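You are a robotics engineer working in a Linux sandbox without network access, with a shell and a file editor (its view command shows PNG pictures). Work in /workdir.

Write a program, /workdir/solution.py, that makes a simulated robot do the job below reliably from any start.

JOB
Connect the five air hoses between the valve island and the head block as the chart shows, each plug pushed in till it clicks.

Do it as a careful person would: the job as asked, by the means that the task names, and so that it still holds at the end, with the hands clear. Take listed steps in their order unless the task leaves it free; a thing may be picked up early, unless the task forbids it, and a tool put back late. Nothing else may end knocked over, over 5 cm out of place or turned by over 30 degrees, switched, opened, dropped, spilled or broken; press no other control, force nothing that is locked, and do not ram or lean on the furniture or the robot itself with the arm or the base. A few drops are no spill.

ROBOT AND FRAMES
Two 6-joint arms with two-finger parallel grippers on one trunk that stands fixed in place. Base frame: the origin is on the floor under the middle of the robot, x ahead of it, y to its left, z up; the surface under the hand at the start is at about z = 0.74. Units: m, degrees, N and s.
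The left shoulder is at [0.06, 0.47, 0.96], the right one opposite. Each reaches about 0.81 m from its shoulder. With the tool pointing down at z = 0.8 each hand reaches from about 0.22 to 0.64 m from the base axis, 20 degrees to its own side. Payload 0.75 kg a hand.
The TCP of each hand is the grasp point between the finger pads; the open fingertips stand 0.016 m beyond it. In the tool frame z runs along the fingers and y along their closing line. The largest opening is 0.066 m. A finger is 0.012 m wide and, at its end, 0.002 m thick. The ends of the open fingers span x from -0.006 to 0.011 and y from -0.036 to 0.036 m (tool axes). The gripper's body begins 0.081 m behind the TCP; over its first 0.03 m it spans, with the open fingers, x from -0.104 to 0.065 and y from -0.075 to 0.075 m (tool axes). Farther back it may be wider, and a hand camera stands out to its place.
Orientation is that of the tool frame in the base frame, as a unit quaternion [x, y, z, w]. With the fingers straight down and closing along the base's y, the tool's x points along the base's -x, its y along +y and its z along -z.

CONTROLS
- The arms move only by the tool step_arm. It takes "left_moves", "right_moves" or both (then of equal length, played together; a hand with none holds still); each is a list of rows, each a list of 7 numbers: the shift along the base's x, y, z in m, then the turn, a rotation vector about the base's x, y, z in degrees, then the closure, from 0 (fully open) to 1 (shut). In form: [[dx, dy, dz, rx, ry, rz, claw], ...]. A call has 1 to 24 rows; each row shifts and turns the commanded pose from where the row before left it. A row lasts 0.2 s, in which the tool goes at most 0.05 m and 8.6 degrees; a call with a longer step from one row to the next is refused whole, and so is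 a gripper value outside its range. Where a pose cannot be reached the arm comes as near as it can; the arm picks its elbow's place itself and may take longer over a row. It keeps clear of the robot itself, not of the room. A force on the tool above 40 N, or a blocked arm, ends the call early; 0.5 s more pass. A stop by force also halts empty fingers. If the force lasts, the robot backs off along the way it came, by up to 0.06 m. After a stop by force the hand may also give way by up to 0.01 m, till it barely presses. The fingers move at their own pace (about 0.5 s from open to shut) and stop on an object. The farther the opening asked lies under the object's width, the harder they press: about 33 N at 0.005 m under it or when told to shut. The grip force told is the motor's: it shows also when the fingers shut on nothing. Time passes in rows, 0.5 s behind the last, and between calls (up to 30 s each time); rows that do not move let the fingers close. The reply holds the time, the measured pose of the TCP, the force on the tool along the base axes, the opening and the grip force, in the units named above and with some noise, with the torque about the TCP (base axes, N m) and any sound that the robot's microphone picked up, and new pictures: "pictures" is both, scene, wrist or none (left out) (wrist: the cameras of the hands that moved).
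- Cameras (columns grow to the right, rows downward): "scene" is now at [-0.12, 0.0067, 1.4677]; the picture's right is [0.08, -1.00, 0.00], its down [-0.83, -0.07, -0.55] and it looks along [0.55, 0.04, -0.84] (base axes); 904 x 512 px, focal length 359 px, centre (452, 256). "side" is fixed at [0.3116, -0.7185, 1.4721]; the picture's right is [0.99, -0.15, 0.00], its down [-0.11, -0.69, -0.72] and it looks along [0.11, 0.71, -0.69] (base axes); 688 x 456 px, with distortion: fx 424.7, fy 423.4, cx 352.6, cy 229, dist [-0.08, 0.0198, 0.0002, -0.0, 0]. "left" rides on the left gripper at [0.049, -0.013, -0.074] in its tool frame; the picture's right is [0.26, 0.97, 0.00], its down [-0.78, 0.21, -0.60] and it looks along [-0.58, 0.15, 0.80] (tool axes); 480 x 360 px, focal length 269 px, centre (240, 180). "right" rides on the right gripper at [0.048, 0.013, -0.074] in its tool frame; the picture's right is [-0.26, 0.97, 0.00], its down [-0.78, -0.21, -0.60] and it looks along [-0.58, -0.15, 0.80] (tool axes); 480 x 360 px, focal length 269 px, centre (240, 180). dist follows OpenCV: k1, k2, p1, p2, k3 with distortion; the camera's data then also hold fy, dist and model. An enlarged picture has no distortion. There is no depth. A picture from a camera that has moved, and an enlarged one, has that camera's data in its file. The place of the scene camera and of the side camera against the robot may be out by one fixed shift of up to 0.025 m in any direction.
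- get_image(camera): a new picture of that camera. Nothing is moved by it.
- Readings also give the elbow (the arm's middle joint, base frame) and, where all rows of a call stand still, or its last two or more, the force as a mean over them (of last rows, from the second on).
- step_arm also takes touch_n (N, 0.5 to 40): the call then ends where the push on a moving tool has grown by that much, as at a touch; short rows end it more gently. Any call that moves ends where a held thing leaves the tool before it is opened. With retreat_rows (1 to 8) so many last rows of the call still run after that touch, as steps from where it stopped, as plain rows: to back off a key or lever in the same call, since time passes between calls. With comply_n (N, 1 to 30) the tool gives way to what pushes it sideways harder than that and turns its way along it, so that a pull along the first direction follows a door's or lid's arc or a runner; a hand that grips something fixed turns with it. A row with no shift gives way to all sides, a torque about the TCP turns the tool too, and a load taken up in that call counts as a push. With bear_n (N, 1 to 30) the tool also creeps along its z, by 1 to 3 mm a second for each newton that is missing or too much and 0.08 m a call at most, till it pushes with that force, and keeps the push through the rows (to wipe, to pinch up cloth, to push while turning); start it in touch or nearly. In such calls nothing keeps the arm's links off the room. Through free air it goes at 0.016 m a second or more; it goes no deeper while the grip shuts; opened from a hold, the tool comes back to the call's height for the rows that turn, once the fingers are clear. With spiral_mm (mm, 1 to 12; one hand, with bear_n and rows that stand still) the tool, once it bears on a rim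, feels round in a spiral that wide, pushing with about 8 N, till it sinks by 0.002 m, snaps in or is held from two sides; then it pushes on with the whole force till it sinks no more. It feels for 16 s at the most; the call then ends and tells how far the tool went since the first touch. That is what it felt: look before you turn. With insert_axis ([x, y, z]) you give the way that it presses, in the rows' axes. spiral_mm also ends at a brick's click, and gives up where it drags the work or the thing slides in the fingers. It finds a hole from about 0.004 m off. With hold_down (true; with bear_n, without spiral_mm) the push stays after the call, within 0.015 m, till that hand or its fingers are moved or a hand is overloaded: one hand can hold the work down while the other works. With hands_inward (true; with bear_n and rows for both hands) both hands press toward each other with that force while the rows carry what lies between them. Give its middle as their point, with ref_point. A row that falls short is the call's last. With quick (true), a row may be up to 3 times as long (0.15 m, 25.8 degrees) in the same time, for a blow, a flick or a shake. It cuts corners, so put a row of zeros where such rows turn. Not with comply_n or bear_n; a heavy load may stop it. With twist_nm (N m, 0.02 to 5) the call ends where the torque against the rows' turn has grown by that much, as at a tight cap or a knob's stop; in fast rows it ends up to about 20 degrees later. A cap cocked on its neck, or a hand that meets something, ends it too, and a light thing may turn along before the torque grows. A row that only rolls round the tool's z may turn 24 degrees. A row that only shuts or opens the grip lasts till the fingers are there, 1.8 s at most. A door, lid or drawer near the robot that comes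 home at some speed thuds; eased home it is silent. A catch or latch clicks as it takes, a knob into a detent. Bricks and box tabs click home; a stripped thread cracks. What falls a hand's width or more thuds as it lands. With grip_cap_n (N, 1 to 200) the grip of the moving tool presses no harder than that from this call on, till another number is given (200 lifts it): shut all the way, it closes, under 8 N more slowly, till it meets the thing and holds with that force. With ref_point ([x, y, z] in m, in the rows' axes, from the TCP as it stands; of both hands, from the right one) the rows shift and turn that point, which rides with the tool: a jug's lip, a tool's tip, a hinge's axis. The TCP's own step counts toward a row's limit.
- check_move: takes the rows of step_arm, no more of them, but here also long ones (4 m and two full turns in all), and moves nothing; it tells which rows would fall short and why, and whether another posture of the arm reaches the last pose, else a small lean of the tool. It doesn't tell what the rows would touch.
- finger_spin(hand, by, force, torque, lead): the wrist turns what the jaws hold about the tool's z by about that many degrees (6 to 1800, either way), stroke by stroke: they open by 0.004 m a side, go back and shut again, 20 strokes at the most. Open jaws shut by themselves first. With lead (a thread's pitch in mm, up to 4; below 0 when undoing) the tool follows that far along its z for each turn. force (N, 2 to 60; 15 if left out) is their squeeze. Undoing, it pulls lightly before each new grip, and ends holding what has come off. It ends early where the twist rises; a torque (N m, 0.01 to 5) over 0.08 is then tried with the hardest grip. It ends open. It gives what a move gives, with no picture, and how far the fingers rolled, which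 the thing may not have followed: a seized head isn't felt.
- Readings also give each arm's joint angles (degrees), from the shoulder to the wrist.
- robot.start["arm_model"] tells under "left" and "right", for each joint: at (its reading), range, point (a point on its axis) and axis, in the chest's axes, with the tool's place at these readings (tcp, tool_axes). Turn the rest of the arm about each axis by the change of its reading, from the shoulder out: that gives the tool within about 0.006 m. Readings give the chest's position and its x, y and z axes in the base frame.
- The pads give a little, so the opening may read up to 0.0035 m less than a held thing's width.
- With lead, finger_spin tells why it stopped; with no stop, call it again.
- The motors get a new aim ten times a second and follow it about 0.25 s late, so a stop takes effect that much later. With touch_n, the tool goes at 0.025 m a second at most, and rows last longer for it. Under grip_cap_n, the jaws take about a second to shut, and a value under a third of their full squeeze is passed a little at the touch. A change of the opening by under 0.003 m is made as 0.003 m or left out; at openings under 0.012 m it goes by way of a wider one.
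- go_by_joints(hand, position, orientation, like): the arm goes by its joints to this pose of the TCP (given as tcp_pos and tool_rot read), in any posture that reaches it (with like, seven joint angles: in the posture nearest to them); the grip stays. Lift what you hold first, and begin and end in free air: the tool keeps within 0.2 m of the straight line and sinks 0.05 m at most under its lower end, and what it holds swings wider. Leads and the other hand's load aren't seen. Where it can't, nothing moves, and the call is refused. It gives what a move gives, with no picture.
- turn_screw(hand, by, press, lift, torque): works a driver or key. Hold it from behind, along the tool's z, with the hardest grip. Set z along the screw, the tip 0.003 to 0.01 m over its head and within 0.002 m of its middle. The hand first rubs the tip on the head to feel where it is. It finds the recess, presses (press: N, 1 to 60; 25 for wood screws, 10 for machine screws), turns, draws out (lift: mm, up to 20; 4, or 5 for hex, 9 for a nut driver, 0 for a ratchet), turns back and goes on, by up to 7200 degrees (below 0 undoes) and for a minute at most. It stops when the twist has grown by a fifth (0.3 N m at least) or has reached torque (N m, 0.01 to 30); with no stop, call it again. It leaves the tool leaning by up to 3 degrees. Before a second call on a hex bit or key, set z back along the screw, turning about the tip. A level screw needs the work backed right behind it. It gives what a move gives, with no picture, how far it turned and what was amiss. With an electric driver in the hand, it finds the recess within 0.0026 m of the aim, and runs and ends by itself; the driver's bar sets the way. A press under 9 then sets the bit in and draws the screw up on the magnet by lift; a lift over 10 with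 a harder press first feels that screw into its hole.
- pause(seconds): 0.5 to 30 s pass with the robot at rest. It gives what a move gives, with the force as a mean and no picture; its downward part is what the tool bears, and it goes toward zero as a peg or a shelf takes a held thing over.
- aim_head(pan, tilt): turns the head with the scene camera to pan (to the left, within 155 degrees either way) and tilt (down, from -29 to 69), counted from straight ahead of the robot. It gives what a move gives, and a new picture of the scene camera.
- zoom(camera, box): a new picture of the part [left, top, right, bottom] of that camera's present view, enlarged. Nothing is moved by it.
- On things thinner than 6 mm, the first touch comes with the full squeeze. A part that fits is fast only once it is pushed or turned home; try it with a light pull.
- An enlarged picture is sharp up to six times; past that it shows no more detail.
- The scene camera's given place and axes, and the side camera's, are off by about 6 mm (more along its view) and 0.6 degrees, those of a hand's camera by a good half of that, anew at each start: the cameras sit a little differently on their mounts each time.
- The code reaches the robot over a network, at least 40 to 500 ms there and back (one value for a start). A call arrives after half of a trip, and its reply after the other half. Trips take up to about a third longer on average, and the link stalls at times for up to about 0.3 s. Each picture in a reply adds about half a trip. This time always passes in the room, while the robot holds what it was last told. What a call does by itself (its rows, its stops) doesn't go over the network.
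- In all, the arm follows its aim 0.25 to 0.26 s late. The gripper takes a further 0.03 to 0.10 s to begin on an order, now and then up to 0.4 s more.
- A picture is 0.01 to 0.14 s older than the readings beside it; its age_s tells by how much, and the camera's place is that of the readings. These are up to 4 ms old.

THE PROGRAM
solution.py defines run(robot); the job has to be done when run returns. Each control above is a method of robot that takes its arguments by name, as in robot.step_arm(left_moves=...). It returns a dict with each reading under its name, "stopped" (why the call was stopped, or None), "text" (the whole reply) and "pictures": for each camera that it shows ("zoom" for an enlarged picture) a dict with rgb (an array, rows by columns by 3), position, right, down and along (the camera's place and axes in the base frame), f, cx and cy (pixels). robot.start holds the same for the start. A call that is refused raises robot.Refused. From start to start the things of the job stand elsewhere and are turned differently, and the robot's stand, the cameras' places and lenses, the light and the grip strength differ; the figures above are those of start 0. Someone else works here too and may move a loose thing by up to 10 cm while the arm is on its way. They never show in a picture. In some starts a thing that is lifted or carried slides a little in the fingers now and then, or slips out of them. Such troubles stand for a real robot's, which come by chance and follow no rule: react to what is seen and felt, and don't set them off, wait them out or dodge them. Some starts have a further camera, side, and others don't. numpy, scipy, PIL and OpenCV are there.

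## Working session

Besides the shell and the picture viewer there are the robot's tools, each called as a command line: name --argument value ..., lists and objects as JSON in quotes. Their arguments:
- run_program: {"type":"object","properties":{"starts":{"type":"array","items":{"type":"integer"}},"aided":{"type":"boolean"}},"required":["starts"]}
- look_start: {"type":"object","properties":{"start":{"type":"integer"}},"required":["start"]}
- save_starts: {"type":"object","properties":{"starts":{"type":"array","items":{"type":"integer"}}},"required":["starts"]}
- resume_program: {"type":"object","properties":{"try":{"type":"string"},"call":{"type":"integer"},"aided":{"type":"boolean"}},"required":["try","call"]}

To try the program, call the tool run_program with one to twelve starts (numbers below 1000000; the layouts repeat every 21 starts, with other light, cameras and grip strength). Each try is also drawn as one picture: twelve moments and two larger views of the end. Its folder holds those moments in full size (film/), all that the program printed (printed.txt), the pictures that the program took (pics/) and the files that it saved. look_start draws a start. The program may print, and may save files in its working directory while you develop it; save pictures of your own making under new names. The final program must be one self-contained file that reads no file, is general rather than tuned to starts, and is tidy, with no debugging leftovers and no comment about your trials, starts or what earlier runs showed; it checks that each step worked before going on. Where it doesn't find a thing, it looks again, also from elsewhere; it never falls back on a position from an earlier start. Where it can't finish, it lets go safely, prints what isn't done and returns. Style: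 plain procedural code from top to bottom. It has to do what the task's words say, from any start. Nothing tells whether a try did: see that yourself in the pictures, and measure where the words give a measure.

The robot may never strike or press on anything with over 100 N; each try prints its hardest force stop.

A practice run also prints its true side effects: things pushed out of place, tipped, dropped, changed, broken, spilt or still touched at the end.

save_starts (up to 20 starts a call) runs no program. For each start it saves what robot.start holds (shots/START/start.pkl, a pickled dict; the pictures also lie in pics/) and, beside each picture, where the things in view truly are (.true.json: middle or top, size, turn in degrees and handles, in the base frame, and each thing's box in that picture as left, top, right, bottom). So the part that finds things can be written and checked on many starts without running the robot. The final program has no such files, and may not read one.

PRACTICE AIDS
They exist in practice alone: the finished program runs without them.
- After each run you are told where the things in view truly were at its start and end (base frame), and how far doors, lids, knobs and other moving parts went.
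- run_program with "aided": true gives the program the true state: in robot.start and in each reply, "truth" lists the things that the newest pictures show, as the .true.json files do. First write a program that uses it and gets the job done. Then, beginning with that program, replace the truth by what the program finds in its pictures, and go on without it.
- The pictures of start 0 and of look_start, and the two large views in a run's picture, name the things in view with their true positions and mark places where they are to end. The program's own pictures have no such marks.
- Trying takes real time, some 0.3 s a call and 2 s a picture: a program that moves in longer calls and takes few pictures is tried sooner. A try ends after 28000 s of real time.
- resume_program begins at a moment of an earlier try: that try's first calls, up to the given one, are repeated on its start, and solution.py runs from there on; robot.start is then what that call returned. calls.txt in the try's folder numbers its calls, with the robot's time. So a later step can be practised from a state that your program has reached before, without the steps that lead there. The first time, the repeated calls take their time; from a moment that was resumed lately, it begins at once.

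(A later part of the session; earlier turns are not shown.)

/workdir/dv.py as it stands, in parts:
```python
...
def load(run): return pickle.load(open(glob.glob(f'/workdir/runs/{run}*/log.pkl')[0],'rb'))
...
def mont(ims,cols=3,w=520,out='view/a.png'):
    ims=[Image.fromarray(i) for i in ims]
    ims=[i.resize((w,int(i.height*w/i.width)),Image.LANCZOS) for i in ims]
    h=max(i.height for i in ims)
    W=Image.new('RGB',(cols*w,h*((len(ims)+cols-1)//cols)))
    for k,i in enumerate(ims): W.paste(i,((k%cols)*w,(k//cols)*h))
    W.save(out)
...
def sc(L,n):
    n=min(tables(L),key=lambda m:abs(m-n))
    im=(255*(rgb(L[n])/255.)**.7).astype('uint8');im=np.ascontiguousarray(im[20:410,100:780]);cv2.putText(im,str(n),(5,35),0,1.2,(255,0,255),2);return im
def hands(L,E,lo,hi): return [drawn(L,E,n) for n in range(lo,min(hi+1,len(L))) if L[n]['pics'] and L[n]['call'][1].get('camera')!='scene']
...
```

run_program --starts '[60,61,63,64,65,66,67,68,69,70,71,72]' --aided true

```text
start 60: the program ran to its end; ended at 1079 s after 524 calls; force stops 0; side effects: none; picture: runs/015_start60/film.png
truly, at the start (base frame, m): red hose middle [0.341, -0.014, 0.743]; red plug middle [0.338, 0.243, 0.747], turned 0.0 degrees; red plug middle [0.34, -0.271, 0.747], turned 0.0 degrees; blue hose middle [0.477, -0.077, 0.743]; blue plug middle [0.435, 0.177, 0.747], turned 10.0 degrees; blue plug middle [0.522, -0.33, 0.747], turned 10.0 degrees; yellow hose middle [0.244, -0.125, 0.743]; yellow plug middle [0.23, 0.132, 0.747], turned 3.0 degrees; yellow plug middle [0.257, -0.382, 0.747], turned 3.0 degrees; green hose middle [0.404, -0.039, 0.743]; green plug middle [0.375, 0.216, 0.747], turned 6.0 degrees; green plug middle [0.432, -0.295, 0.747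], turned 6.0 degrees; black hose middle [0.277, -0.033, 0.743]; black plug middle [0.278, 0.224, 0.747], turned -1.0 degrees; black plug middle [0.271, -0.29, 0.747], turned -1.0 degrees; splitter cube middle [0.505, -0.39, 0.752], turned -90.0 degrees
truly, at the end (base frame, m): red hose middle [0.405, 0.032, 0.762]; red plug middle [0.52, 0.176, 0.78], turned -92.0 degrees; red plug middle [0.52, -0.11, 0.78], turned 89.0 degrees; blue hose middle [0.409, -0.006, 0.762]; blue plug middle [0.52, 0.134, 0.78], turned -89.0 degrees; blue plug middle [0.52, -0.068, 0.78], turned 89.0 degrees; yellow hose middle [0.411, -0.072, 0.762]; yellow plug middle [0.52, 0.092, 0.78], turned -90.0 degrees; yellow plug middle [0.518, -0.236, 0.78], turned 90.0 degrees; green hose middle [0.401, -0.053, 0.758]; green plug middle [0.52, 0.05, 0.78], turned -90.0 degrees; green plug middle [0.52, -0.152, 0.78], turned -90.0 degrees; black hose middle [0.402, -0.067, 0.761]; black plug middle [0.52, 0.008, 0.78], turned -91.0 degrees; black plug middle [0.52, -0.194, 0.78], turned 88.0 degrees; cube seat middle [0.505, -0.465, 0.753], turned -90.0 degrees
All five hoses are connected.
ends 10 t 1078.7 real 2106 cpu 245

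start 61: the program ran to its end; ended at 991 s after 526 calls; force stops 0; side effects: none; picture: runs/015_start61/film.png
truly, at the start (base frame, m): red hose middle [0.331, -0.097, 0.743]; red plug middle [0.318, 0.16, 0.747], turned 2.0 degrees; red plug middle [0.34, -0.354, 0.747], turned 2.0 degrees; blue hose middle [0.455, 0.029, 0.743]; blue plug middle [0.49, 0.283, 0.747], turned -7.0 degrees; blue plug middle [0.423, -0.226, 0.747], turned -7.0 degrees; yellow hose middle [0.221, 0.006, 0.743]; yellow plug middle [0.227, 0.263, 0.747], turned -1.0 degrees; yellow plug middle [0.216, -0.251, 0.747], turned -1.0 degrees; green hose middle [0.394, -0.024, 0.743]; green plug middle [0.412, 0.233, 0.747], turned -4.0 degrees; green plug middle [0.375, -0.28, 0.747], turned -4.0 degrees; black hose middle [0.293, -0.009, 0.743]; black plug middle [0.281, 0.248, 0.747], turned 2.0 degrees; black plug middle [0.301, -0.266, 0.747], turned 2.0 degrees; splitter cube middle [0.505, -0.39, 0.752], turned -90.0 degrees
truly, at the end (base frame, m): red hose middle [0.404, 0.031, 0.763]; red plug middle [0.52, 0.176, 0.78], turned -89.0 degrees; red plug middle [0.52, -0.11, 0.78], turned 88.0 degrees; blue hose middle [0.404, 0.005, 0.759]; blue plug middle [0.52, 0.134, 0.78], turned -90.0 degrees; blue plug middle [0.52, -0.068, 0.78], turned 90.0 degrees; yellow hose middle [0.413, -0.071, 0.765]; yellow plug middle [0.52, 0.092, 0.78], turned -90.0 degrees; yellow plug middle [0.52, -0.236, 0.78], turned -89.0 degrees; green hose middle [0.396, -0.054, 0.759]; green plug middle [0.52, 0.05, 0.78], turned -90.0 degrees; green plug middle [0.52, -0.152, 0.78], turned -89.0 degrees; black hose middle [0.394, -0.086, 0.759]; black plug middle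 [0.52, 0.008, 0.78], turned -90.0 degrees; black plug middle [0.52, -0.194, 0.78], turned -91.0 degrees; cube seat middle [0.505, -0.465, 0.753], turned -90.0 degrees
All five hoses are connected.
ends 10 t 990.3 real 1981 cpu 234

start 63: the program ran to its end; ended at 816 s after 442 calls; force stops 0; side effects: none; picture: runs/015_start63/film.png
truly, at the start (base frame, m): red hose middle [0.395, -0.145, 0.743]; red plug middle [0.379, 0.11, 0.747], turned -4.0 degrees; red plug middle [0.428, -0.4, 0.747], turned 9.0 degrees; blue hose middle [0.485, 0.017, 0.743]; blue plug middle [0.542, 0.267, 0.747], turned -13.0 degrees; blue plug middle [0.43, -0.234, 0.747], turned -18.0 degrees; yellow hose middle [0.243, 0.028, 0.743]; yellow plug middle [0.246, 0.285, 0.747], turned -1.0 degrees; yellow plug middle [0.239, -0.229, 0.747], turned -1.0 degrees; green hose middle [0.431, -0.064, 0.743]; green plug middle [0.384, 0.189, 0.747], turned 8.0 degrees; green plug middle [0.488, -0.314, 0.747], turned 13.0 degrees; black hose middle [0.334, 0.021, 0.743]; black plug middle [0.373, 0.275, 0.747], turned -16.0 degrees; black plug middle [0.298, -0.233, 0.747], turned -9.0 degrees
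truly, at the end (base frame, m): red hose middle [0.404, 0.031, 0.763]; red plug middle [0.52, 0.176, 0.78], turned -91.0 degrees; red plug middle [0.52, -0.11, 0.78], turned 87.0 degrees; blue hose middle [0.394, 0.041, 0.758]; blue plug middle [0.52, 0.134, 0.78], turned -93.0 degrees; blue plug middle [0.52, -0.068, 0.78], turned 91.0 degrees; yellow hose middle [0.414, -0.073, 0.76]; yellow plug middle [0.52, 0.092, 0.78], turned -90.0 degrees; yellow plug middle [0.52, -0.236, 0.78], turned 89.0 degrees; green hose middle [0.398, -0.062, 0.762]; green plug middle [0.52, 0.05, 0.78], turned -90.0 degrees; green plug middle [0.519, -0.152, 0.78], turned 89.0 degrees; black hose middle [0.394, -0.09, 0.76]; black plug middle [0.52, 0.008, 0.78], turned -91.0 degrees; black plug middle [0.52, -0.194, 0.78], turned -89.0 degrees; cube seat middle [0.505, -0.465, 0.753], turned -90.0 degrees
All five hoses are connected.
ends 10 t 816.0 real 1676 cpu 188

start 64: the program ran to its end; ended at 839 s after 477 calls; force stops 0; side effects: none; picture: runs/015_start64/film.png
truly, at the start (base frame, m): red hose middle [0.35, -0.008, 0.743]; red plug middle [0.356, 0.249, 0.747], turned -2.0 degrees; red plug middle [0.339, -0.265, 0.747], turned -2.0 degrees; blue hose middle [0.458, 0.119, 0.743]; blue plug middle [0.428, 0.374, 0.747], turned 7.0 degrees; blue plug middle [0.492, -0.136, 0.747], turned 7.0 degrees; yellow hose middle [0.245, 0.133, 0.743]; yellow plug middle [0.269, 0.388, 0.747], turned -5.0 degrees; yellow plug middle [0.221, -0.123, 0.747], turned -5.0 degrees; green hose middle [0.389, 0.055, 0.743]; green plug middle [0.397, 0.312, 0.747], turned -2.0 degrees; green plug middle [0.38, -0.202, 0.747], turned -2.0 degrees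; black hose middle [0.281, 0.042, 0.743]; black plug middle [0.293, 0.299, 0.747], turned -3.0 degrees; black plug middle [0.265, -0.215, 0.747], turned -3.0 degrees; splitter cube middle [0.505, -0.29, 0.752], turned -90.0 degrees
truly, at the end (base frame, m): red hose middle [0.404, 0.129, 0.761]; red plug middle [0.52, 0.276, 0.78], turned -90.0 degrees; red plug middle [0.52, -0.01, 0.78], turned 89.0 degrees; blue hose middle [0.401, 0.13, 0.765]; blue plug middle [0.52, 0.234, 0.78], turned -91.0 degrees; blue plug middle [0.52, 0.032, 0.78], turned 91.0 degrees; yellow hose middle [0.412, 0.031, 0.766]; yellow plug middle [0.52, 0.192, 0.78], turned -89.0 degrees; yellow plug middle [0.52, -0.136, 0.78], turned 88.0 degrees; green hose middle [0.4, 0.065, 0.761]; green plug middle [0.52, 0.15, 0.78], turned -91.0 degrees; green plug middle [0.52, -0.052, 0.78], turned -90.0 degrees; black hose middle [0.394, 0.011, 0.758]; black plug middle [0.52, 0.108, 0.78], turned -90.0 degrees; black plug middle [0.519, -0.094, 0.78], turned 90.0 degrees; cube seat middle [0.505, -0.365, 0.753], turned -90.0 degrees
All five hoses are connected.
ends 10 t 839.0 real 1766 cpu 209

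start 65: the program ran to its end; ended at 731 s after 446 calls; force stops 0; side effects: none; picture: runs/015_start65/film.png
truly, at the start (base frame, m): red hose middle [0.337, -0.027, 0.743]; red plug middle [0.334, 0.229, 0.747], turned 0.0 degrees; red plug middle [0.337, -0.285, 0.747], turned 0.0 degrees; blue hose middle [0.441, -0.094, 0.743]; blue plug middle [0.438, 0.163, 0.747], turned 1.0 degrees; blue plug middle [0.448, -0.351, 0.747], turned 1.0 degrees; yellow hose middle [0.284, -0.141, 0.743]; yellow plug middle [0.259, 0.112, 0.747], turned 0.0 degrees; yellow plug middle [0.311, -0.394, 0.747], turned 2.0 degrees; green hose middle [0.403, -0.02, 0.743]; green plug middle [0.392, 0.237, 0.747], turned 2.0 degrees; green plug middle [0.413, -0.277, 0.747], turned 2.0 degrees; black hose middle [0.299, 0.016, 0.744]; black plug middle [0.29, 0.27, 0.747], turned -2.0 degrees; black plug middle [0.262, -0.232, 0.747], turned -24.0 degrees; splitter cube middle [0.505, -0.39, 0.752], turned -90.0 degrees
truly, at the end (base frame, m): red hose middle [0.404, 0.029, 0.766]; red plug middle [0.52, 0.176, 0.78], turned -92.0 degrees; red plug middle [0.52, -0.11, 0.78], turned 89.0 degrees; blue hose middle [0.415, -0.011, 0.76]; blue plug middle [0.52, 0.134, 0.78], turned -89.0 degrees; blue plug middle [0.52, -0.068, 0.78], turned 90.0 degrees; yellow hose middle [0.413, -0.07, 0.761]; yellow plug middle [0.52, 0.092, 0.78], turned -90.0 degrees; yellow plug middle [0.52, -0.236, 0.78], turned 89.0 degrees; green hose middle [0.397, -0.053, 0.76]; green plug middle [0.52, 0.05, 0.78], turned -91.0 degrees; green plug middle [0.52, -0.152, 0.78], turned -88.0 degrees; black hose middle [0.404, -0.06, 0.76]; black plug middle [0.52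, 0.008, 0.78], turned -90.0 degrees; black plug middle [0.52, -0.194, 0.78], turned 90.0 degrees; cube seat middle [0.505, -0.465, 0.753], turned -90.0 degrees
All five hoses are connected.
ends 10 t 730.6 real 1603 cpu 191

start 66: the program ran to its end; ended at 1050 s after 595 calls; force stops 1, the hardest at 40 N; side effects: none; picture: runs/015_start66/film.png
truly, at the start (base frame, m): red hose middle [0.355, -0.102, 0.743]; red plug middle [0.328, 0.153, 0.747], turned 6.0 degrees; red plug middle [0.379, -0.359, 0.747], turned 6.0 degrees; blue hose middle [0.453, -0.028, 0.744]; blue plug middle [0.461, 0.229, 0.747], turned -2.0 degrees; blue plug middle [0.443, -0.285, 0.747], turned -1.0 degrees; yellow hose middle [0.224, -0.006, 0.743]; yellow plug middle [0.223, 0.251, 0.747], turned 0.0 degrees; yellow plug middle [0.224, -0.263, 0.747], turned 0.0 degrees; green hose middle [0.428, -0.014, 0.743]; green plug middle [0.376, 0.238, 0.747], turned 12.0 degrees; green plug middle [0.484, -0.265, 0.747], turned 13.0 degrees; black hose middle [0.284, 0.015, 0.743]; black plug middle [0.3, 0.272, 0.747], turned -4.0 degrees; black plug middle [0.264, -0.241, 0.747], turned -4.0 degrees; splitter cube middle [0.505, -0.39, 0.752], turned -90.0 degrees
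truly, at the end (base frame, m): red hose middle [0.406, 0.017, 0.762]; red plug middle [0.52, 0.176, 0.78], turned -89.0 degrees; red plug middle [0.52, -0.11, 0.78], turned 91.0 degrees; blue hose middle [0.405, 0.01, 0.759]; blue plug middle [0.52, 0.134, 0.78], turned -90.0 degrees; blue plug middle [0.52, -0.068, 0.78], turned 91.0 degrees; yellow hose middle [0.411, -0.069, 0.768]; yellow plug middle [0.52, 0.092, 0.78], turned -89.0 degrees; yellow plug middle [0.519, -0.236, 0.78], turned -91.0 degrees; green hose middle [0.402, -0.048, 0.758]; green plug middle [0.52, 0.05, 0.78], turned -91.0 degrees; green plug middle [0.52, -0.152, 0.78], turned 90.0 degrees; black hose middle [0.407, -0.053, 0.765]; black plug middle [0.52, 0.008, 0.78], turned -91.0 degrees; black plug middle [0.52, -0.194, 0.78], turned -86.0 degrees; cube seat middle [0.505, -0.465, 0.753], turned -90.0 degrees
All five hoses are connected.
ends 10 t 1050.0 real 2267 cpu 251

start 67: the program ran to its end; ended at 943 s after 497 calls; force stops 0; side effects: none; picture: runs/015_start67/film.png
truly, at the start (base frame, m): red hose middle [0.347, 0.033, 0.744]; red plug middle [0.371, 0.287, 0.747], turned -1.0 degrees; red plug middle [0.322, -0.219, 0.747], turned 6.0 degrees; blue hose middle [0.42, -0.079, 0.743]; blue plug middle [0.354, 0.166, 0.747], turned 23.0 degrees; blue plug middle [0.439, -0.334, 0.747], turned 1.0 degrees; yellow hose middle [0.234, -0.059, 0.743]; yellow plug middle [0.255, 0.197, 0.747], turned -5.0 degrees; yellow plug middle [0.213, -0.315, 0.747], turned -5.0 degrees; green hose middle [0.459, 0.022, 0.743]; green plug middle [0.421, 0.276, 0.747], turned 11.0 degrees; green plug middle [0.493, -0.232, 0.747], turned 8.0 degrees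; black hose middle [0.346, -0.046, 0.743]; black plug middle [0.3, 0.206, 0.747], turned 8.0 degrees; black plug middle [0.389, -0.299, 0.747], turned 10.0 degrees; splitter cube middle [0.505, -0.39, 0.752], turned -90.0 degrees
truly, at the end (base frame, m): red hose middle [0.407, 0.017, 0.763]; red plug middle [0.52, 0.176, 0.78], turned -90.0 degrees; red plug middle [0.52, -0.11, 0.78], turned 89.0 degrees; blue hose middle [0.407, 0.006, 0.768]; blue plug middle [0.52, 0.134, 0.78], turned -89.0 degrees; blue plug middle [0.52, -0.068, 0.78], turned 89.0 degrees; yellow hose middle [0.413, -0.072, 0.76]; yellow plug middle [0.52, 0.092, 0.78], turned -90.0 degrees; yellow plug middle [0.52, -0.236, 0.78], turned -90.0 degrees; green hose middle [0.406, -0.035, 0.759]; green plug middle [0.52, 0.05, 0.78], turned -91.0 degrees; green plug middle [0.52, -0.152, 0.78], turned 90.0 degrees; black hose middle [0.405, -0.064, 0.762]; black plug middle [0.519, 0.008, 0.78], turned -90.0 degrees; black plug middle [0.52, -0.194, 0.78], turned -91.0 degrees; cube seat middle [0.505, -0.465, 0.753], turned -90.0 degrees
All five hoses are connected.
ends 10 t 943.0 real 1929 cpu 217

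start 68: the program ran to its end; ended at 1704 s after 901 calls; force stops 0; side effects: none; picture: runs/015_start68/film.png
truly, at the start (base frame, m): red hose middle [0.34, 0.01, 0.743]; red plug middle [0.335, 0.267, 0.747], turned 1.0 degrees; red plug middle [0.34, -0.247, 0.747], turned 1.0 degrees; blue hose middle [0.495, 0.017, 0.743]; blue plug middle [0.516, 0.273, 0.747], turned -5.0 degrees; blue plug middle [0.475, -0.24, 0.747], turned -5.0 degrees; yellow hose middle [0.309, -0.126, 0.743]; yellow plug middle [0.311, 0.131, 0.747], turned 0.0 degrees; yellow plug middle [0.307, -0.383, 0.747], turned 0.0 degrees; green hose middle [0.455, -0.108, 0.743]; green plug middle [0.495, 0.146, 0.747], turned -9.0 degrees; green plug middle [0.415, -0.362, 0.747], turned -9.0 degrees; black hose middle [0.255, -0.05, 0.743]; black plug middle [0.287, 0.205, 0.747], turned -8.0 degrees; black plug middle [0.22, -0.304, 0.747], turned -7.0 degrees; splitter cube middle [0.505, -0.39, 0.752], turned -90.0 degrees
truly, at the end (base frame, m): red hose middle [0.405, 0.034, 0.761]; red plug middle [0.52, 0.176, 0.78], turned -91.0 degrees; red plug middle [0.52, -0.11, 0.78], turned 90.0 degrees; blue hose middle [0.448, 0.022, 0.751]; blue plug middle [0.52, 0.183, 0.747], turned -169.0 degrees; blue plug middle [0.52, -0.068, 0.78], turned 91.0 degrees; yellow hose middle [0.413, -0.07, 0.767]; yellow plug middle [0.52, 0.092, 0.78], turned -91.0 degrees; yellow plug middle [0.52, -0.236, 0.78], turned 89.0 degrees; green hose middle [0.395, -0.051, 0.759]; green plug middle [0.52, 0.05, 0.78], turned -90.0 degrees; green plug middle [0.52, -0.152, 0.78], turned 90.0 degrees; black hose middle [0.394, -0.095, 0.758]; black plug middle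 [0.52, 0.008, 0.78], turned -90.0 degrees; black plug middle [0.52, -0.194, 0.78], turned 91.0 degrees; cube seat middle [0.505, -0.465, 0.753], turned -90.0 degrees
quit
ends 9 t 1703.6 real 3042 cpu 477

start 69: the program ran to its end; ended at 1620 s after 755 calls; force stops 1, the hardest at 44 N; side effects: none; picture: runs/015_start69/film.png
truly, at the start (base frame, m): red hose middle [0.453, -0.148, 0.744]; red plug middle [0.512, 0.101, 0.747], turned -25.0 degrees; red plug middle [0.408, -0.401, 0.747], turned -9.0 degrees; blue hose middle [0.484, -0.041, 0.743]; blue plug middle [0.483, 0.216, 0.747], turned -1.0 degrees; blue plug middle [0.489, -0.298, 0.747], turned 1.0 degrees; yellow hose middle [0.264, -0.104, 0.743]; yellow plug middle [0.271, 0.153, 0.747], turned -2.0 degrees; yellow plug middle [0.257, -0.361, 0.747], turned -1.0 degrees; green hose middle [0.395, -0.036, 0.743]; green plug middle [0.408, 0.221, 0.747], turned -3.0 degrees; green plug middle [0.381, -0.293, 0.747], turned -3.0 degrees; black hose middle [0.296, 0.02, 0.743]; black plug middle [0.309, 0.276, 0.747], turned -4.0 degrees; black plug middle [0.307, -0.236, 0.747], turned 12.0 degrees; splitter cube middle [0.505, -0.39, 0.752], turned -90.0 degrees
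truly, at the end (base frame, m): red hose middle [0.426, -0.056, 0.756]; red plug middle [0.496, 0.145, 0.747], turned -23.0 degrees; red plug middle [0.52, -0.11, 0.78], turned 90.0 degrees; blue hose middle [0.439, 0.016, 0.761]; blue plug middle [0.518, 0.134, 0.779], turned -93.0 degrees; blue plug middle [0.52, -0.068, 0.78], turned 88.0 degrees; yellow hose middle [0.411, -0.074, 0.759]; yellow plug middle [0.52, 0.091, 0.78], turned -84.0 degrees; yellow plug middle [0.52, -0.236, 0.78], turned 90.0 degrees; green hose middle [0.403, -0.043, 0.757]; green plug middle [0.52, 0.05, 0.78], turned -90.0 degrees; green plug middle [0.52, -0.152, 0.78], turned 90.0 degrees; black hose middle [0.394, -0.081, 0.762]; black plug middle [0.52, 0.008, 0.78], turned -90.0 degrees; black plug middle [0.52, -0.194, 0.78], turned -90.0 degrees; cube seat middle [0.505, -0.465, 0.753], turned -90.0 degrees
Not connected: the red hose at the valve block.
ends 9 t 1619.4 real 2845 cpu 461

start 70: the program ran to its end; ended at 1014 s after 531 calls; force stops 0; side effects: none; picture: runs/015_start70/film.png
truly, at the start (base frame, m): red hose middle [0.349, -0.112, 0.746]; red plug middle [0.34, 0.143, 0.747], turned 175.0 degrees; red plug middle [0.408, -0.361, 0.747], turned 17.0 degrees; blue hose middle [0.456, -0.005, 0.744]; blue plug middle [0.435, 0.251, 0.747], turned 3.0 degrees; blue plug middle [0.488, -0.259, 0.747], turned 3.0 degrees; yellow hose middle [0.295, 0.034, 0.743]; yellow plug middle [0.325, 0.29, 0.747], turned -7.0 degrees; yellow plug middle [0.266, -0.221, 0.747], turned -7.0 degrees; green hose middle [0.458, -0.058, 0.743]; green plug middle [0.473, 0.196, 0.747], turned 0.0 degrees; green plug middle [0.434, -0.312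, 0.747], turned -1.0 degrees; black hose middle [0.398, -0.129, 0.743]; black plug middle [0.461, 0.119, 0.747], turned -24.0 degrees; black plug middle [0.341, -0.38, 0.747], turned -10.0 degrees
truly, at the end (base frame, m): red hose middle [0.408, 0.012, 0.764]; red plug middle [0.52, 0.176, 0.78], turned -91.0 degrees; red plug middle [0.52, -0.11, 0.78], turned 90.0 degrees; blue hose middle [0.402, 0.026, 0.763]; blue plug middle [0.52, 0.134, 0.78], turned -90.0 degrees; blue plug middle [0.52, -0.068, 0.78], turned 90.0 degrees; yellow hose middle [0.416, -0.059, 0.765]; yellow plug middle [0.52, 0.092, 0.78], turned -90.0 degrees; yellow plug middle [0.52, -0.236, 0.78], turned 89.0 degrees; green hose middle [0.412, -0.045, 0.765]; green plug middle [0.519, 0.05, 0.78], turned 90.0 degrees; green plug middle [0.52, -0.152, 0.78], turned -92.0 degrees; black hose middle [0.409, -0.057, 0.757]; black plug middle [0.52, 0.008, 0.78], turned -90.0 degrees; black plug middle [0.52, -0.194, 0.78], turned -92.0 degrees; cube seat middle [0.505, -0.465, 0.753], turned -90.0 degrees
All five hoses are connected.
ends 10 t 1013.8 real 2113 cpu 236

start 71: the program ran to its end; ended at 764 s after 450 calls; force stops 0; side effects: none; picture: runs/015_start71/film.png
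truly, at the start (base frame, m): red hose middle [0.334, -0.103, 0.743]; red plug middle [0.317, 0.153, 0.747], turned 3.0 degrees; red plug middle [0.347, -0.36, 0.747], turned 3.0 degrees; blue hose middle [0.508, -0.011, 0.743]; blue plug middle [0.523, 0.245, 0.747], turned -3.0 degrees; blue plug middle [0.495, -0.268, 0.747], turned -3.0 degrees; yellow hose middle [0.241, -0.048, 0.743]; yellow plug middle [0.24, 0.209, 0.747], turned 0.0 degrees; yellow plug middle [0.241, -0.305, 0.747], turned 0.0 degrees; green hose middle [0.395, -0.047, 0.743]; green plug middle [0.391, 0.21, 0.747], turned 1.0 degrees; green plug middle [0.398, -0.304, 0.747], turned 1.0 degrees; black hose middle [0.286, -0.034, 0.743]; black plug middle [0.288, 0.223, 0.747], turned -1.0 degrees; black plug middle [0.28, -0.291, 0.747], turned -1.0 degrees
truly, at the end (base frame, m): red hose middle [0.404, 0.029, 0.765]; red plug middle [0.52, 0.176, 0.78], turned -91.0 degrees; red plug middle [0.52, -0.11, 0.78], turned 89.0 degrees; blue hose middle [0.405, 0.0, 0.759]; blue plug middle [0.52, 0.134, 0.78], turned -90.0 degrees; blue plug middle [0.52, -0.068, 0.78], turned 90.0 degrees; yellow hose middle [0.413, -0.071, 0.761]; yellow plug middle [0.52, 0.092, 0.78], turned -89.0 degrees; yellow plug middle [0.52, -0.236, 0.78], turned 89.0 degrees; green hose middle [0.396, -0.06, 0.76]; green plug middle [0.52, 0.05, 0.78], turned -90.0 degrees; green plug middle [0.52, -0.152, 0.78], turned 87.0 degrees; black hose middle [0.395, -0.083, 0.761]; black plug middle [0.52, 0.008, 0.78], turned -90.0 degrees; black plug middle [0.52, -0.194, 0.78], turned 90.0 degrees; cube seat middle [0.505, -0.465, 0.753], turned -90.0 degrees
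All five hoses are connected.
ends 10 t 763.5 real 1639 cpu 189

start 72: the program ran to its end; ended at 1088 s after 530 calls; force stops 0; side effects: none; picture: runs/015_start72/film.png
truly, at the start (base frame, m): red hose middle [0.342, -0.022, 0.743]; red plug middle [0.344, 0.235, 0.747], turned -1.0 degrees; red plug middle [0.335, -0.279, 0.747], turned -1.0 degrees; blue hose middle [0.479, -0.042, 0.743]; blue plug middle [0.498, 0.215, 0.747], turned -4.0 degrees; blue plug middle [0.464, -0.298, 0.747], turned -4.0 degrees; yellow hose middle [0.229, -0.1, 0.743]; yellow plug middle [0.218, 0.156, 0.747], turned 3.0 degrees; yellow plug middle [0.241, -0.357, 0.747], turned 3.0 degrees; green hose middle [0.408, 0.032, 0.743]; green plug middle [0.428, 0.288, 0.747], turned -5.0 degrees; green plug middle [0.387, -0.224, 0.747], turned -5.0 degrees; black hose middle [0.289, 0.034, 0.743]; black plug middle [0.304, 0.291, 0.747], turned -4.0 degrees; black plug middle [0.268, -0.222, 0.747], turned -4.0 degrees; splitter cube middle [0.505, -0.39, 0.752], turned -90.0 degrees
truly, at the end (base frame, m): red hose middle [0.41, 0.015, 0.762]; red plug middle [0.52, 0.176, 0.78], turned -89.0 degrees; red plug middle [0.52, -0.11, 0.78], turned 89.0 degrees; blue hose middle [0.412, -0.008, 0.758]; blue plug middle [0.52, 0.134, 0.78], turned -90.0 degrees; blue plug middle [0.52, -0.068, 0.78], turned -89.0 degrees; yellow hose middle [0.412, -0.068, 0.765]; yellow plug middle [0.52, 0.092, 0.78], turned -89.0 degrees; yellow plug middle [0.519, -0.236, 0.78], turned 88.0 degrees; green hose middle [0.4, -0.023, 0.76]; green plug middle [0.52, 0.05, 0.78], turned -90.0 degrees; green plug middle [0.52, -0.152, 0.78], turned 90.0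 degrees; black hose middle [0.406, -0.079, 0.761]; black plug middle [0.519, 0.008, 0.78], turned -90.0 degrees; black plug middle [0.52, -0.194, 0.78], turned 90.0 degrees; cube seat middle [0.505, -0.465, 0.753], turned -90.0 degrees
All five hoses are connected.
ends 10 t 1087.0 real 2134 cpu 243
```

```bash
cd /workdir; export OMP_NUM_THREADS=1; python3 tr.py 015_start68 015_start69 | cut -c1-260
```

```text
== 015_start68
42 t62 e10 g(greL 0.50,0.15 y84 -20/22/-12).. l.98 w12.9 h(1,16 t24) LAY
66 t111 e10 g(bluR 0.47,-0.24 y-90 20/22/0).. g(bluR 0.48,-0.24 y-99 20/22/6)... w12.6 h(2,13 t22) lined snap16 DONE
115 t197 ok blaR
156 t263 e8 g(blaL 0.28,0.21 y102 0/22/0)... w12.9 h(4,11 t23) lined miss h(4,11 t23) lined snap19 DONE
214 t362 ok redR
254 t432 e6 g(greL 0.44,0.15 y54 0/22/0)... w12.9 h(4,15 t24) LAY
275 t474 ok greL
315 t544 e5 g(bluL 0.52,0.18 y96 )
317 t553 e5 DRAG(blue 0.521 0.184 0.747 None)
325 t580 ok redL
373 t662 ok greR
420 t741 ok yelL
467 t822 ok yelR
521 t914 e0 DRAG(blue 0.525 0.157 0.747 None)
534 t941 e1 g(bluL 0.53,0.17 y96 )
548 t971 e1 DRAG(blue 0.527 0.165 0.746 None)
561 t997 e0 DRAG(blue 0.525 0.157 0.747 None)
574 t1024 e1 g(bluL 0.53,0.17 y96 )
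588 t1053 e1 DRAG(blue 0.527 0.165 0.746 None)
601 t1080 e0 DRAG(blue 0.525 0.157 0.747 None)
614 t1107 e1 g(bluL 0.53,0.16 y96 )
628 t1135 e1 DRAG(blue 0.527 0.165 0.746 None)
641 t1162 e0 DRAG(blue 0.526 0.149 0.747 None)
654 t1190 e1 g(bluL 0.53,0.17 y96 )
668 t1219 e1 DRAG(blue 0.526 0.166 0.746 None)
681 t1246 e0 DRAG(blue 0.525 0.157 0.747 None)
694 t1273 e1 g(bluL 0.53,0.16 y96 )
708 t1301 e1 DRAG(blue 0.527 0.165 0.746 None)
721 t1328 e0 DRAG(blue 0.526 0.141 0.747 None)
734 t1354 e1 g(bluL 0.53,0.16 y96 )
748 t1383 e1 DRAG(blue 0.528 0.161 0.746 None)
761 t1410 e0 DRAG(blue 0.525 0.157 0.747 None)
774 t1436 e1 g(bluL 0.53,0.17 y96 )
788 t1466 e1 DRAG(blue 0.527 0.164 0.746 None)
801 t1493 e0 DRAG(blue 0.526 0.141 0.747 None)
814 t1520 e1 g(bluL 0.53,0.17 y96 )
828 t1549 e1 DRAG(blue 0.528 0.164 0.746 None)
841 t1576 e0 DRAG(blue 0.525 0.157 0.747 None)
854 t1603 e1 g(bluL 0.53,0.16 y96 )
868 t1632 e1 DRAG(blue 0.527 0.165 0.746 None)
881 t1660 e0 DRAG(blue 0.526 0.133 0.747 None)
894 t1687 e1 g(bluL 0.53,0.16 y96 )
== 015_start69
39 t57 ok bluR
80 t137 ok greL
120 t217 ok greR
161 t297 ok blaL
202 t377 ok blaR
243 t455 ok redR
283 t533 ok yelR
324 t613 e3 g(redL 0.50,0.09 y72 0/10/-24)... w12.6 <STOP stopped in row 6 (left hand):>
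340 t650 e3 g(redL 0.52,0.10 y66 )
342 t658 e3 g(bluL 0.47,0.20 y114 0/0/0).. g(bluL 0.47,0.20 y107 0/0/-18)... w13.4 LAY
368 t715 e3 DRAG(red 0.515 0.119 0.747 None)
376 t741 ok yelL
423 t834 e1 g(bluL 0.45,0.23 y102 0/22/-12).. g(bluL 0.46,0.22 y99 -10/22/-12)... w12.6 h(4,14 t24) lined snap16 DONE
469 t918 e1 g(redL 0.49,0.15 y66 0/22/-12).. g(redL 0.50,0.14 y58 20/10/-24).. C0.05 <STOP stopped in row 5 (left hand):> l.81
486 t955 e1 DRAG(red 0.495 0.145 0.747 'left',   0.472, 0.098, 0.747 ) w0.0
510 t1010 e0 DRAG(red 0.474 0.103 0.747 None)
511 t1010 e1 g(redL 0.49,0.15 y72 -10/22/-12). C0.07 g(redL 0.52,0.16 y51 )
518 t1030 e1 DRAG(red 0.493 0.147 0.747 None)
531 t1064 e0 DRAG(red 0.477 0.111 0.747 None)
532 t1064 e1 g(redL 0.49,0.15 y72 -10/22/-12). C0.07 g(redL 0.52,0.15 y57 )
539 t1083 e1 DRAG(red 0.493 0.147 0.747 None)
552 t1117 e0 DRAG(red 0.477 0.111 0.747 None)
553 t1117 e1 g(redL 0.49,0.15 y72 -10/22/-12). C0.11
560 t1135 e1 DRAG(red 0.493 0.147 0.747 None)
573 t1169 e0 DRAG(red 0.475 0.103 0.747 None)
574 t1169 e1 g(redL 0.49,0.15 y72 -10/22/-12). C0.08 g(redL 0.52,0.16 y51 )
581 t1188 e1 DRAG(red 0.493 0.147 0.747 None)
594 t1221 e0 DRAG(red 0.474 0.103 0.747 None)
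595 t1221 e1 g(redL 0.49,0.15 y72 -10/22/-12). C0.09 g(redL 0.51,0.15 y54 0/22/-32). C0.27
606 t1248 e1 DRAG(red 0.493 0.147 0.747 None)
619 t1281 e0 DRAG(red 0.474 0.103 0.747 None)
620 t1281 e1 g(redL 0.49,0.15 y72 -10/22/-12). C0.21
627 t1300 e1 DRAG(red 0.493 0.147 0.747 None)
640 t1334 e0 DRAG(red 0.48 0.118 0.747 None)
641 t1334 e1 g(redL 0.49,0.15 y72 -10/22/-12). C0.07 g(redL 0.52,0.16 y51 )
648 t1353 e1 DRAG(red 0.493 0.147 0.747 None)
661 t1386 e0 DRAG(red 0.472 0.095 0.747 None)
662 t1386 e1 g(redL 0.49,0.15 y72 -10/22/-12). C0.11
669 t1404 e1 DRAG(red 0.493 0.147 0.747 None)
682 t1438 e0 DRAG(red 0.48 0.118 0.747 None)
683 t1438 e1 g(redL 0.49,0.15 y72 -10/22/-12). C0.05 g(redL 0.52,0.15 y52 )
690 t1457 e1 DRAG(red 0.493 0.147 0.747 None)
703 t1492 e0 DRAG(red 0.48 0.118 0.747 None)
704 t1492 e1 g(redL 0.49,0.15 y72 -10/22/-12). C0.12
711 t1511 e1 DRAG(red 0.493 0.147 0.747 None)
724 t1544 e0 DRAG(red 0.48 0.118 0.747 None)
725 t1544 e1 g(redL 0.49,0.15 y72 -10/22/-12). C0.1 g(redL 0.52,0.15 y61 )
732 t1564 e1 DRAG(red 0.493 0.147 0.747 None)
745 t1598 e0 DRAG(red 0.48 0.118 0.747 None)
746 t1598 e1 g(redL 0.49,0.15 y72 -10/22/-12). C0.09. C0.29
```

```bash
cd /workdir; export OMP_NUM_THREADS=1; python3 tr.py 015_start6{0,1,3,4,5,6,7} 015_start7{0,1,2} | grep -v ' ok ' | cut -c1-260
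```

```text
== 015_start60
42 t77 e10 g(yelL 0.23,0.12 y96 10/22/12).. g(yelL 0.22,0.13 y97 0/0/18)... w13.6 LAY
148 t299 e8 g(bluR 0.51,-0.27 y-66 0/0/18).. g(bluR 0.51,-0.26 y-60 20/22/12)... w12.9 h(-0,18 t22) LAY
216 t445 e7 g(blaR 0.27,-0.27 y-48 0/0/0).. g(blaR 0.27,-0.26 y-49 0/0/-12)... w13.3 LAY
== 015_start61
45 t74 e10 g(yelL 0.23,0.26 y90 20/22/6).. g(yelL 0.23,0.26 y86 0/0/12)... w13.1 LAY
160 t301 e8 g(yelR 0.21,-0.23 y-90 0/0/-24)... w13.5 LAY
221 t414 e7 g(blaR 0.29,-0.24 y-66 0/22/0).
310 t587 e5 DRAG(black 0.29 -0.245 0.747 'right',   0.278, -0.222, 0.747 )
== 015_start63
== 015_start64
86 t144 e9 g(yelR 0.23,-0.12 y-102 -10/22/-12).. g(yelR 0.22,-0.12 y-96 0/10/-18)... w13.5 LAY
== 015_start65
79 t115 e9 g(blaR 0.25,-0.22 y-126 0/22/-12). g(blaR 0.27,-0.24 y-108 0/22/-6)... w12.9 h(4,12 t24) lined snap19 DONE
== 015_start66
92 t155 e9 g(yelL 0.23,0.25 y90 20/22/12).. g(yelL 0.22,0.25 y86 0/0/18). l1.08 l.92 w13.4 LAY
121 t215 e9 g(yelR 0.21,-0.25 y-102 0/22/-24)... w13.6 LAY
472 t835 e1 g(blaR 0.28,-0.25 y-120 0/22/-6)... w13.4 h(3,10 t22) h(3,8 t17) h(3,10 t23) h(2,12 t23) lined h(1,10 t15)!0.98 LAY
505 t900 e1 g(blaR 0.44,-0.25 y-54 0/22/0)... w12.8 h(6,10 t18) lined <STOP stopped in row 2 (right hand):> miss LAY
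== 015_start67
85 t154 e9 g(yelR 0.22,-0.32 y-90 0/0/-18).. g(yelR 0.21,-0.32 y-92 0/0/-24).. l1.05 w13.7 LAY
111 t203 e9 g(yelL 0.24,0.19 y84 10/22/12).. l1.02 w12.7 h(3,15 t23) lined snap19 DONE
353 t669 e3 g(bluL 0.35,0.16 y120 0/22/6)... w13.2 h(1,18 t24) LAY
== 015_start70
51 t69 e10 g(greL 0.47,0.20 y90 -10/22/-12)... w13.0 h(2,17 t25) LAY
72 t116 e10 g(bluR 0.48,-0.27 y-66 0/22/0).. g(bluR 0.48,-0.25 y-70 0/22/6)... w12.7 h(2,12 t22) lined snap19 DONE
119 t206 e9 g(blaL 0.45,0.12 y72 0/22/0)... w12.7 h(3,15 t21) LAY
140 t253 e9 g(blaL 0.38,0.13 y42 0/22/0)... w13.3 h(3,12 t24) h(4,16 t33) LAY
== 015_start71
201 t337 e6 g(blaR 0.26,-0.29 y-108 0/22/0). g(blaR 0.27,-0.28 y-87 0/22/0)... w12.6 h(3,12 t21) lined snap19 DONE
== 015_start72
42 t75 e10 g(yelL 0.23,0.17 y90 20/22/12).. g(yelL 0.22,0.16 y87 0/0/18)... w13.3 LAY
108 t211 e9 g(yelR 0.24,-0.35 y-90 -20/22/0)... w12.9 h(2,17 t23) LAY
169 t343 e8 g(bluL 0.49,0.21 y90 0/0/-18).. l1.05 w13.7 LAY
389 t796 e3 g(yelR 0.23,-0.28 y-96 -10/22/-12)... w12.7 h(3,16 t23) LAY
```

```bash
cd /workdir; export OMP_NUM_THREADS=1; python3 - <<'E'
from dv import *
L,E=load('015_start68');ims=[sc(L,n) for n in (39,66,315,521)]
L,E=load('015_start69');ims+=[sc(L,n) for n in (39,324,340,469)]
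mont(ims,2,760)
E
sed -n '/^ 3[23][0-9] /p' runs/015_start69/trace.txt | cut -c1-220
```

```text
 321  608.4 DONE yellow head 1
 324  613.2 ends red/v 0.503,0.093 s0.98 c3.5 | blue/v 0.461,0.200 s1.00 c4.6 | yellow/v 0.256,0.147 s1.00 c8.3 |
 325  621.1 grasp left red [0.503 0.093 0.747] 72 [  0.  10. -24.] 8.646716096591227e-05
 328  627.0    truth red [0.52, -0.11, 0.78] yaw 87.0 tilt 89 blue [0.52, -0.068, 0.78] yaw 87.0 tilt 89 yellow [0.52, -0.236, 0.78] yaw 89.0 tilt 89
 328  627.0  lying 1.39 [0.506 0.082 0.748] [-2.254 -3.112  1.047] [ 6.993 -4.251 -0.063]
 328  627.0  cover 0.0
 330  630.8    truth red [0.52, -0.11, 0.78] yaw 87.0 tilt 89 blue [0.52, -0.068, 0.78] yaw 87.0 tilt 89 yellow [0.52, -0.236, 0.78] yaw 89.0 tilt 89
 330  630.8  lying 1.44 [0.504 0.082 0.748] [-1.344 -1.854  0.047] [ 2.528 -2.571 -0.036]
 330  630.8  cover 0.0
 332  634.3    truth red [0.52, -0.11, 0.78] yaw 87.0 tilt 89 blue [0.52, -0.068, 0.78] yaw 87.0 tilt 89 yellow [0.52, -0.236, 0.78] yaw 89.0 tilt 89
 332  634.3  lying 1.31 [0.502 0.082 0.748] [-1.524 -0.559  0.365] [ 2.457 -1.797 -0.014]
 335  640.8  closed 0.0126
 336  643.1 STOP stopped in row 6 (left hand): the held thing left the tool; the commanded pose is now the measured one [0.498 0.082 0.811]
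 337  644.5 red valve 1
```

View /workdir/view/a.png

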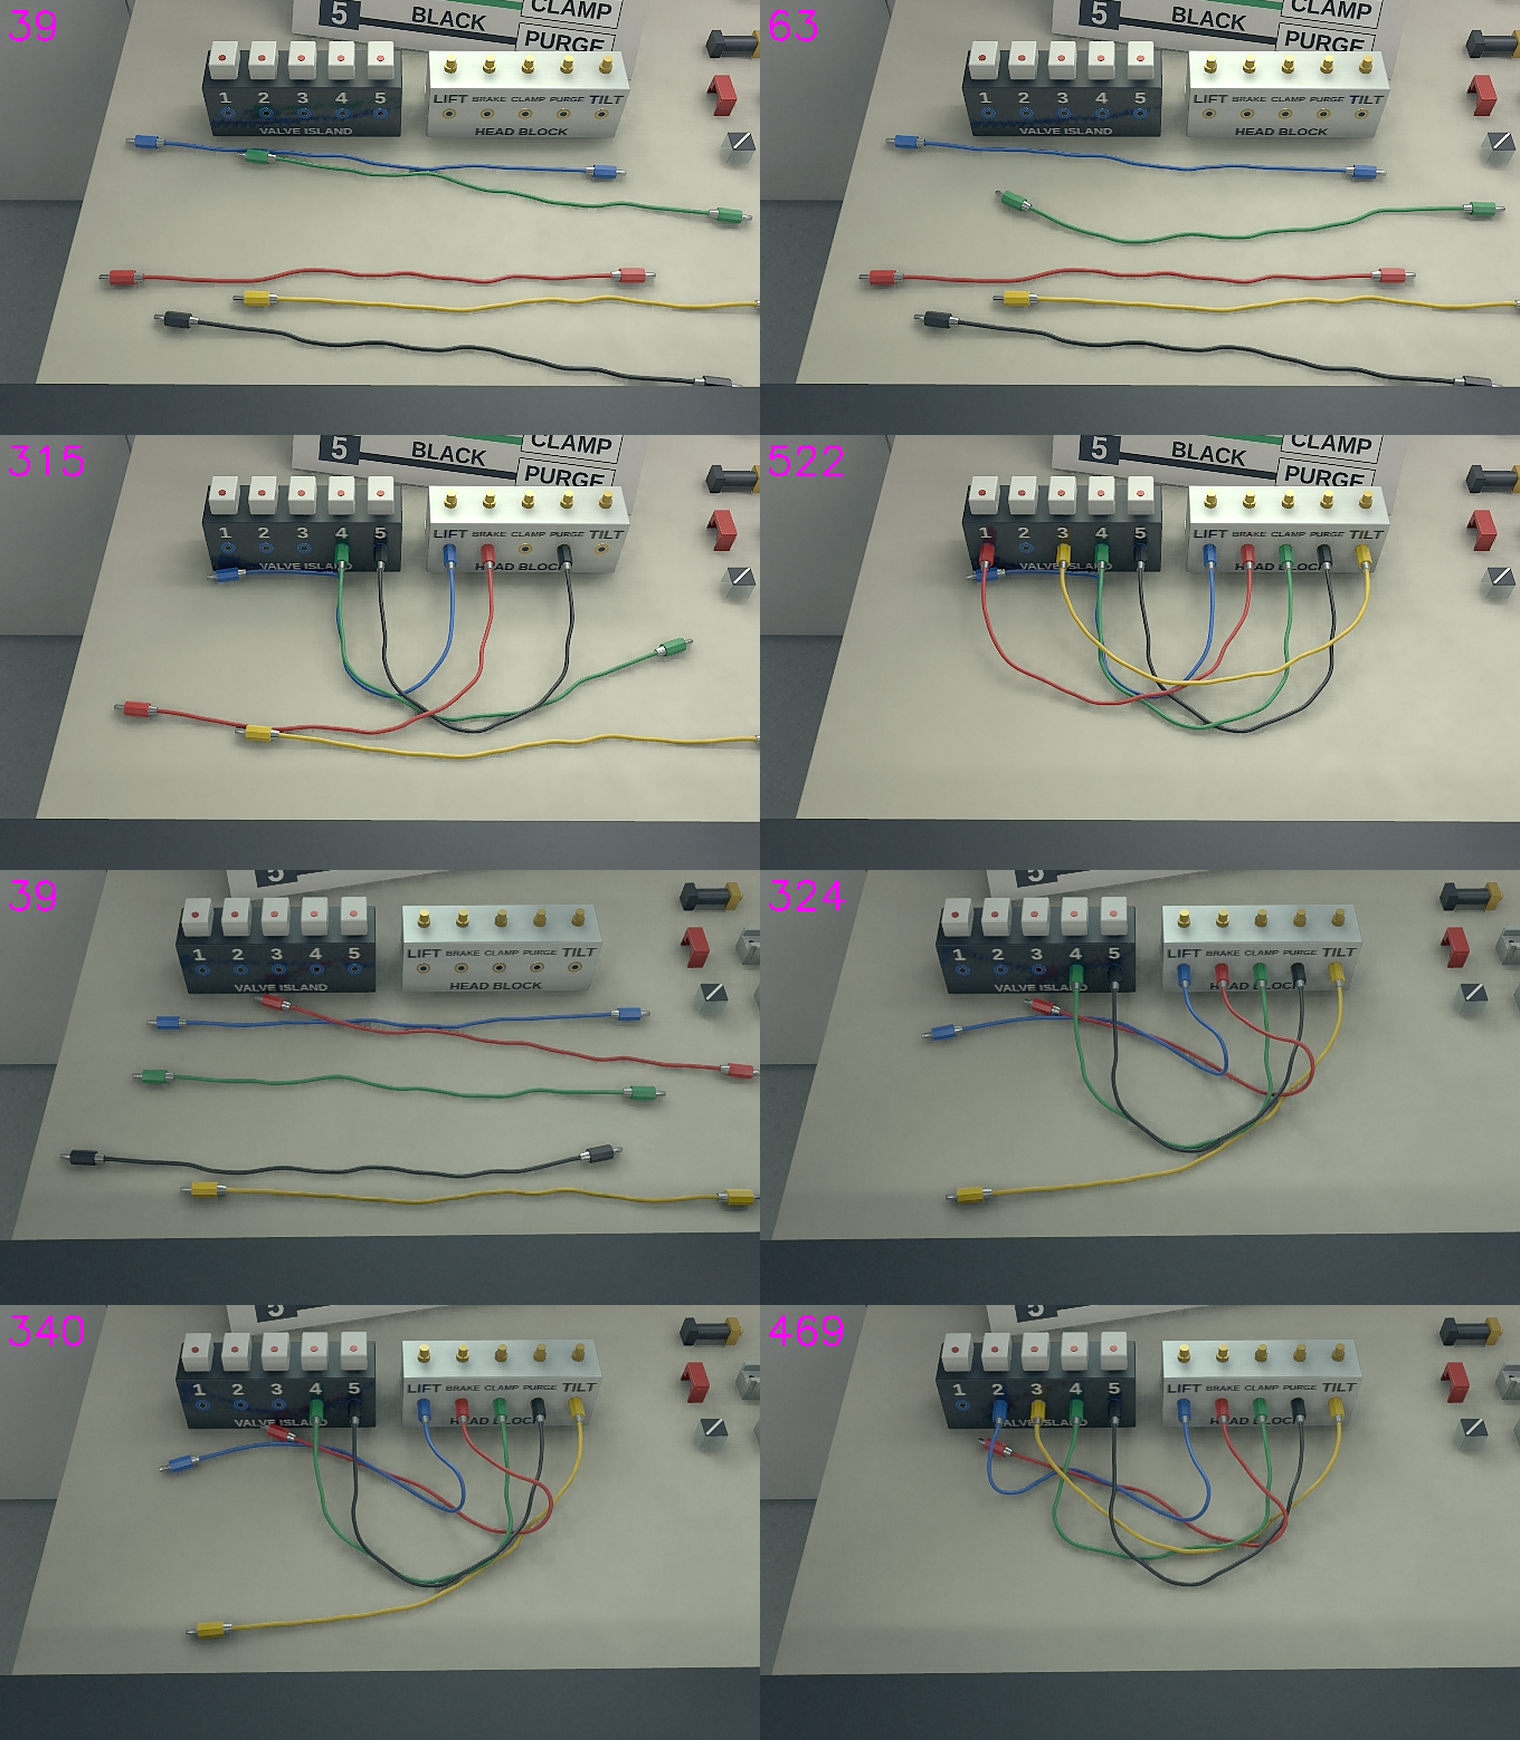

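```bash
cd /workdir; export OMP_NUM_THREADS=1; python3 - <<'E'
from dv import *
L,E=load('015_start68');ims=[sc(L,n) for n in (112,156,214,254,275)]
ims+=hands(L,E,276,296)[:7]
mont(ims,3,520)
E
grep ends runs/015_start68/trace.txt | head -8 | cut -c1-420
```

```text
  42   62.4 ends red/v 0.334,0.272 s1.00 c12.0 | red/h 0.339,-0.252 s1.00 c1.4 | blue/v 0.519,0.276 s1.00 c9.0 | blue/h 0.473,-0.243 s1.00 c-2.8 | yellow/v 0.309,0.133 s1.00 c2.4 | yellow/h 0.303,-0.390 s0.98 c12.3 | green/v 0.496,0.149 s1.00 c-3.8 | green/h 0.412,-0.367 s1.00 c1.3 | black/v 0.286,0.212 s0.95 c1.3 | black/h 0.215,-0.308 s0.89 c-0.6 |
  66  111.3 ends red/v 0.334,0.272 s1.00 c12.6 | red/h 0.339,-0.252 s1.00 c1.4 | blue/v 0.519,0.277 s1.00 c9.0 | blue/h 0.473,-0.243 s1.00 c-2.8 | yellow/v 0.309,0.133 s1.00 c2.3 | yellow/h 0.303,-0.389 s1.00 c12.5 | green/v 0.436,0.147 s1.00 c-0.9 | green/h 0.422,-0.362 s1.00 c2.7 | black/v 0.286,0.212 s0.93 c1.3 | black/h 0.214,-0.309 s0.89 c-0.6 |
 115  197.1 ends red/v 0.334,0.272 s1.00 c12.5 | red/h 0.339,-0.252 s1.00 c1.4 | blue/v 0.523,0.258 s1.00 c8.5 | yellow/v 0.309,0.133 s1.00 c2.4 | yellow/h 0.303,-0.390 s0.99 c2.5 | green/v 0.436,0.147 s1.00 c2.1 | green/h 0.422,-0.362 s1.00 c3.1 | black/v 0.286,0.212 s0.94 c1.3 | black/h 0.214,-0.308 s0.89 c-2.1 |
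 156  263.9 ends red/v 0.334,0.272 s1.00 c12.7 | red/h 0.339,-0.252 s1.00 c1.4 | blue/v 0.525,0.259 s1.00 c8.5 | yellow/v 0.309,0.133 s1.00 c2.3 | yellow/h 0.303,-0.390 s0.99 c2.5 | green/v 0.436,0.148 s1.00 c2.1 | green/h 0.422,-0.362 s1.00 c3.3 | black/v 0.280,0.209 s0.99 c0.5 |
 214  362.9 ends red/v 0.334,0.272 s1.00 c12.5 | red/h 0.339,-0.252 s1.00 c1.5 | blue/v 0.525,0.259 s1.00 c8.5 | yellow/v 0.311,0.132 s1.00 c2.3 | yellow/h 0.303,-0.390 s0.99 c2.5 | green/v 0.436,0.148 s1.00 c2.1 | green/h 0.422,-0.362 s1.00 c3.3 |
 254  432.6 ends red/v 0.338,0.258 s1.00 c10.5 | blue/v 0.525,0.259 s1.00 c8.5 | yellow/v 0.311,0.132 s1.00 c2.3 | yellow/h 0.303,-0.390 s0.99 c2.5 | green/v 0.436,0.148 s1.00 c2.1 | green/h 0.422,-0.362 s1.00 c3.2 |
 275  474.1 ends red/v 0.340,0.258 s1.00 c10.5 | blue/v 0.527,0.264 s1.00 c0.6 | yellow/v 0.311,0.132 s1.00 c2.3 | yellow/h 0.303,-0.390 s0.99 c2.3 | green/v 0.410,0.171 s1.00 c0.4 | green/h 0.423,-0.331 s1.00 c1.3 |
 315  544.0 ends red/v 0.340,0.258 s1.00 c10.5 | blue/v 0.521,0.184 s1.00 c-4.5 | yellow/v 0.311,0.132 s1.00 c2.2 | yellow/h 0.303,-0.388 s0.99 c2.7 | green/h 0.420,-0.309 s0.99 c0.8 |
```

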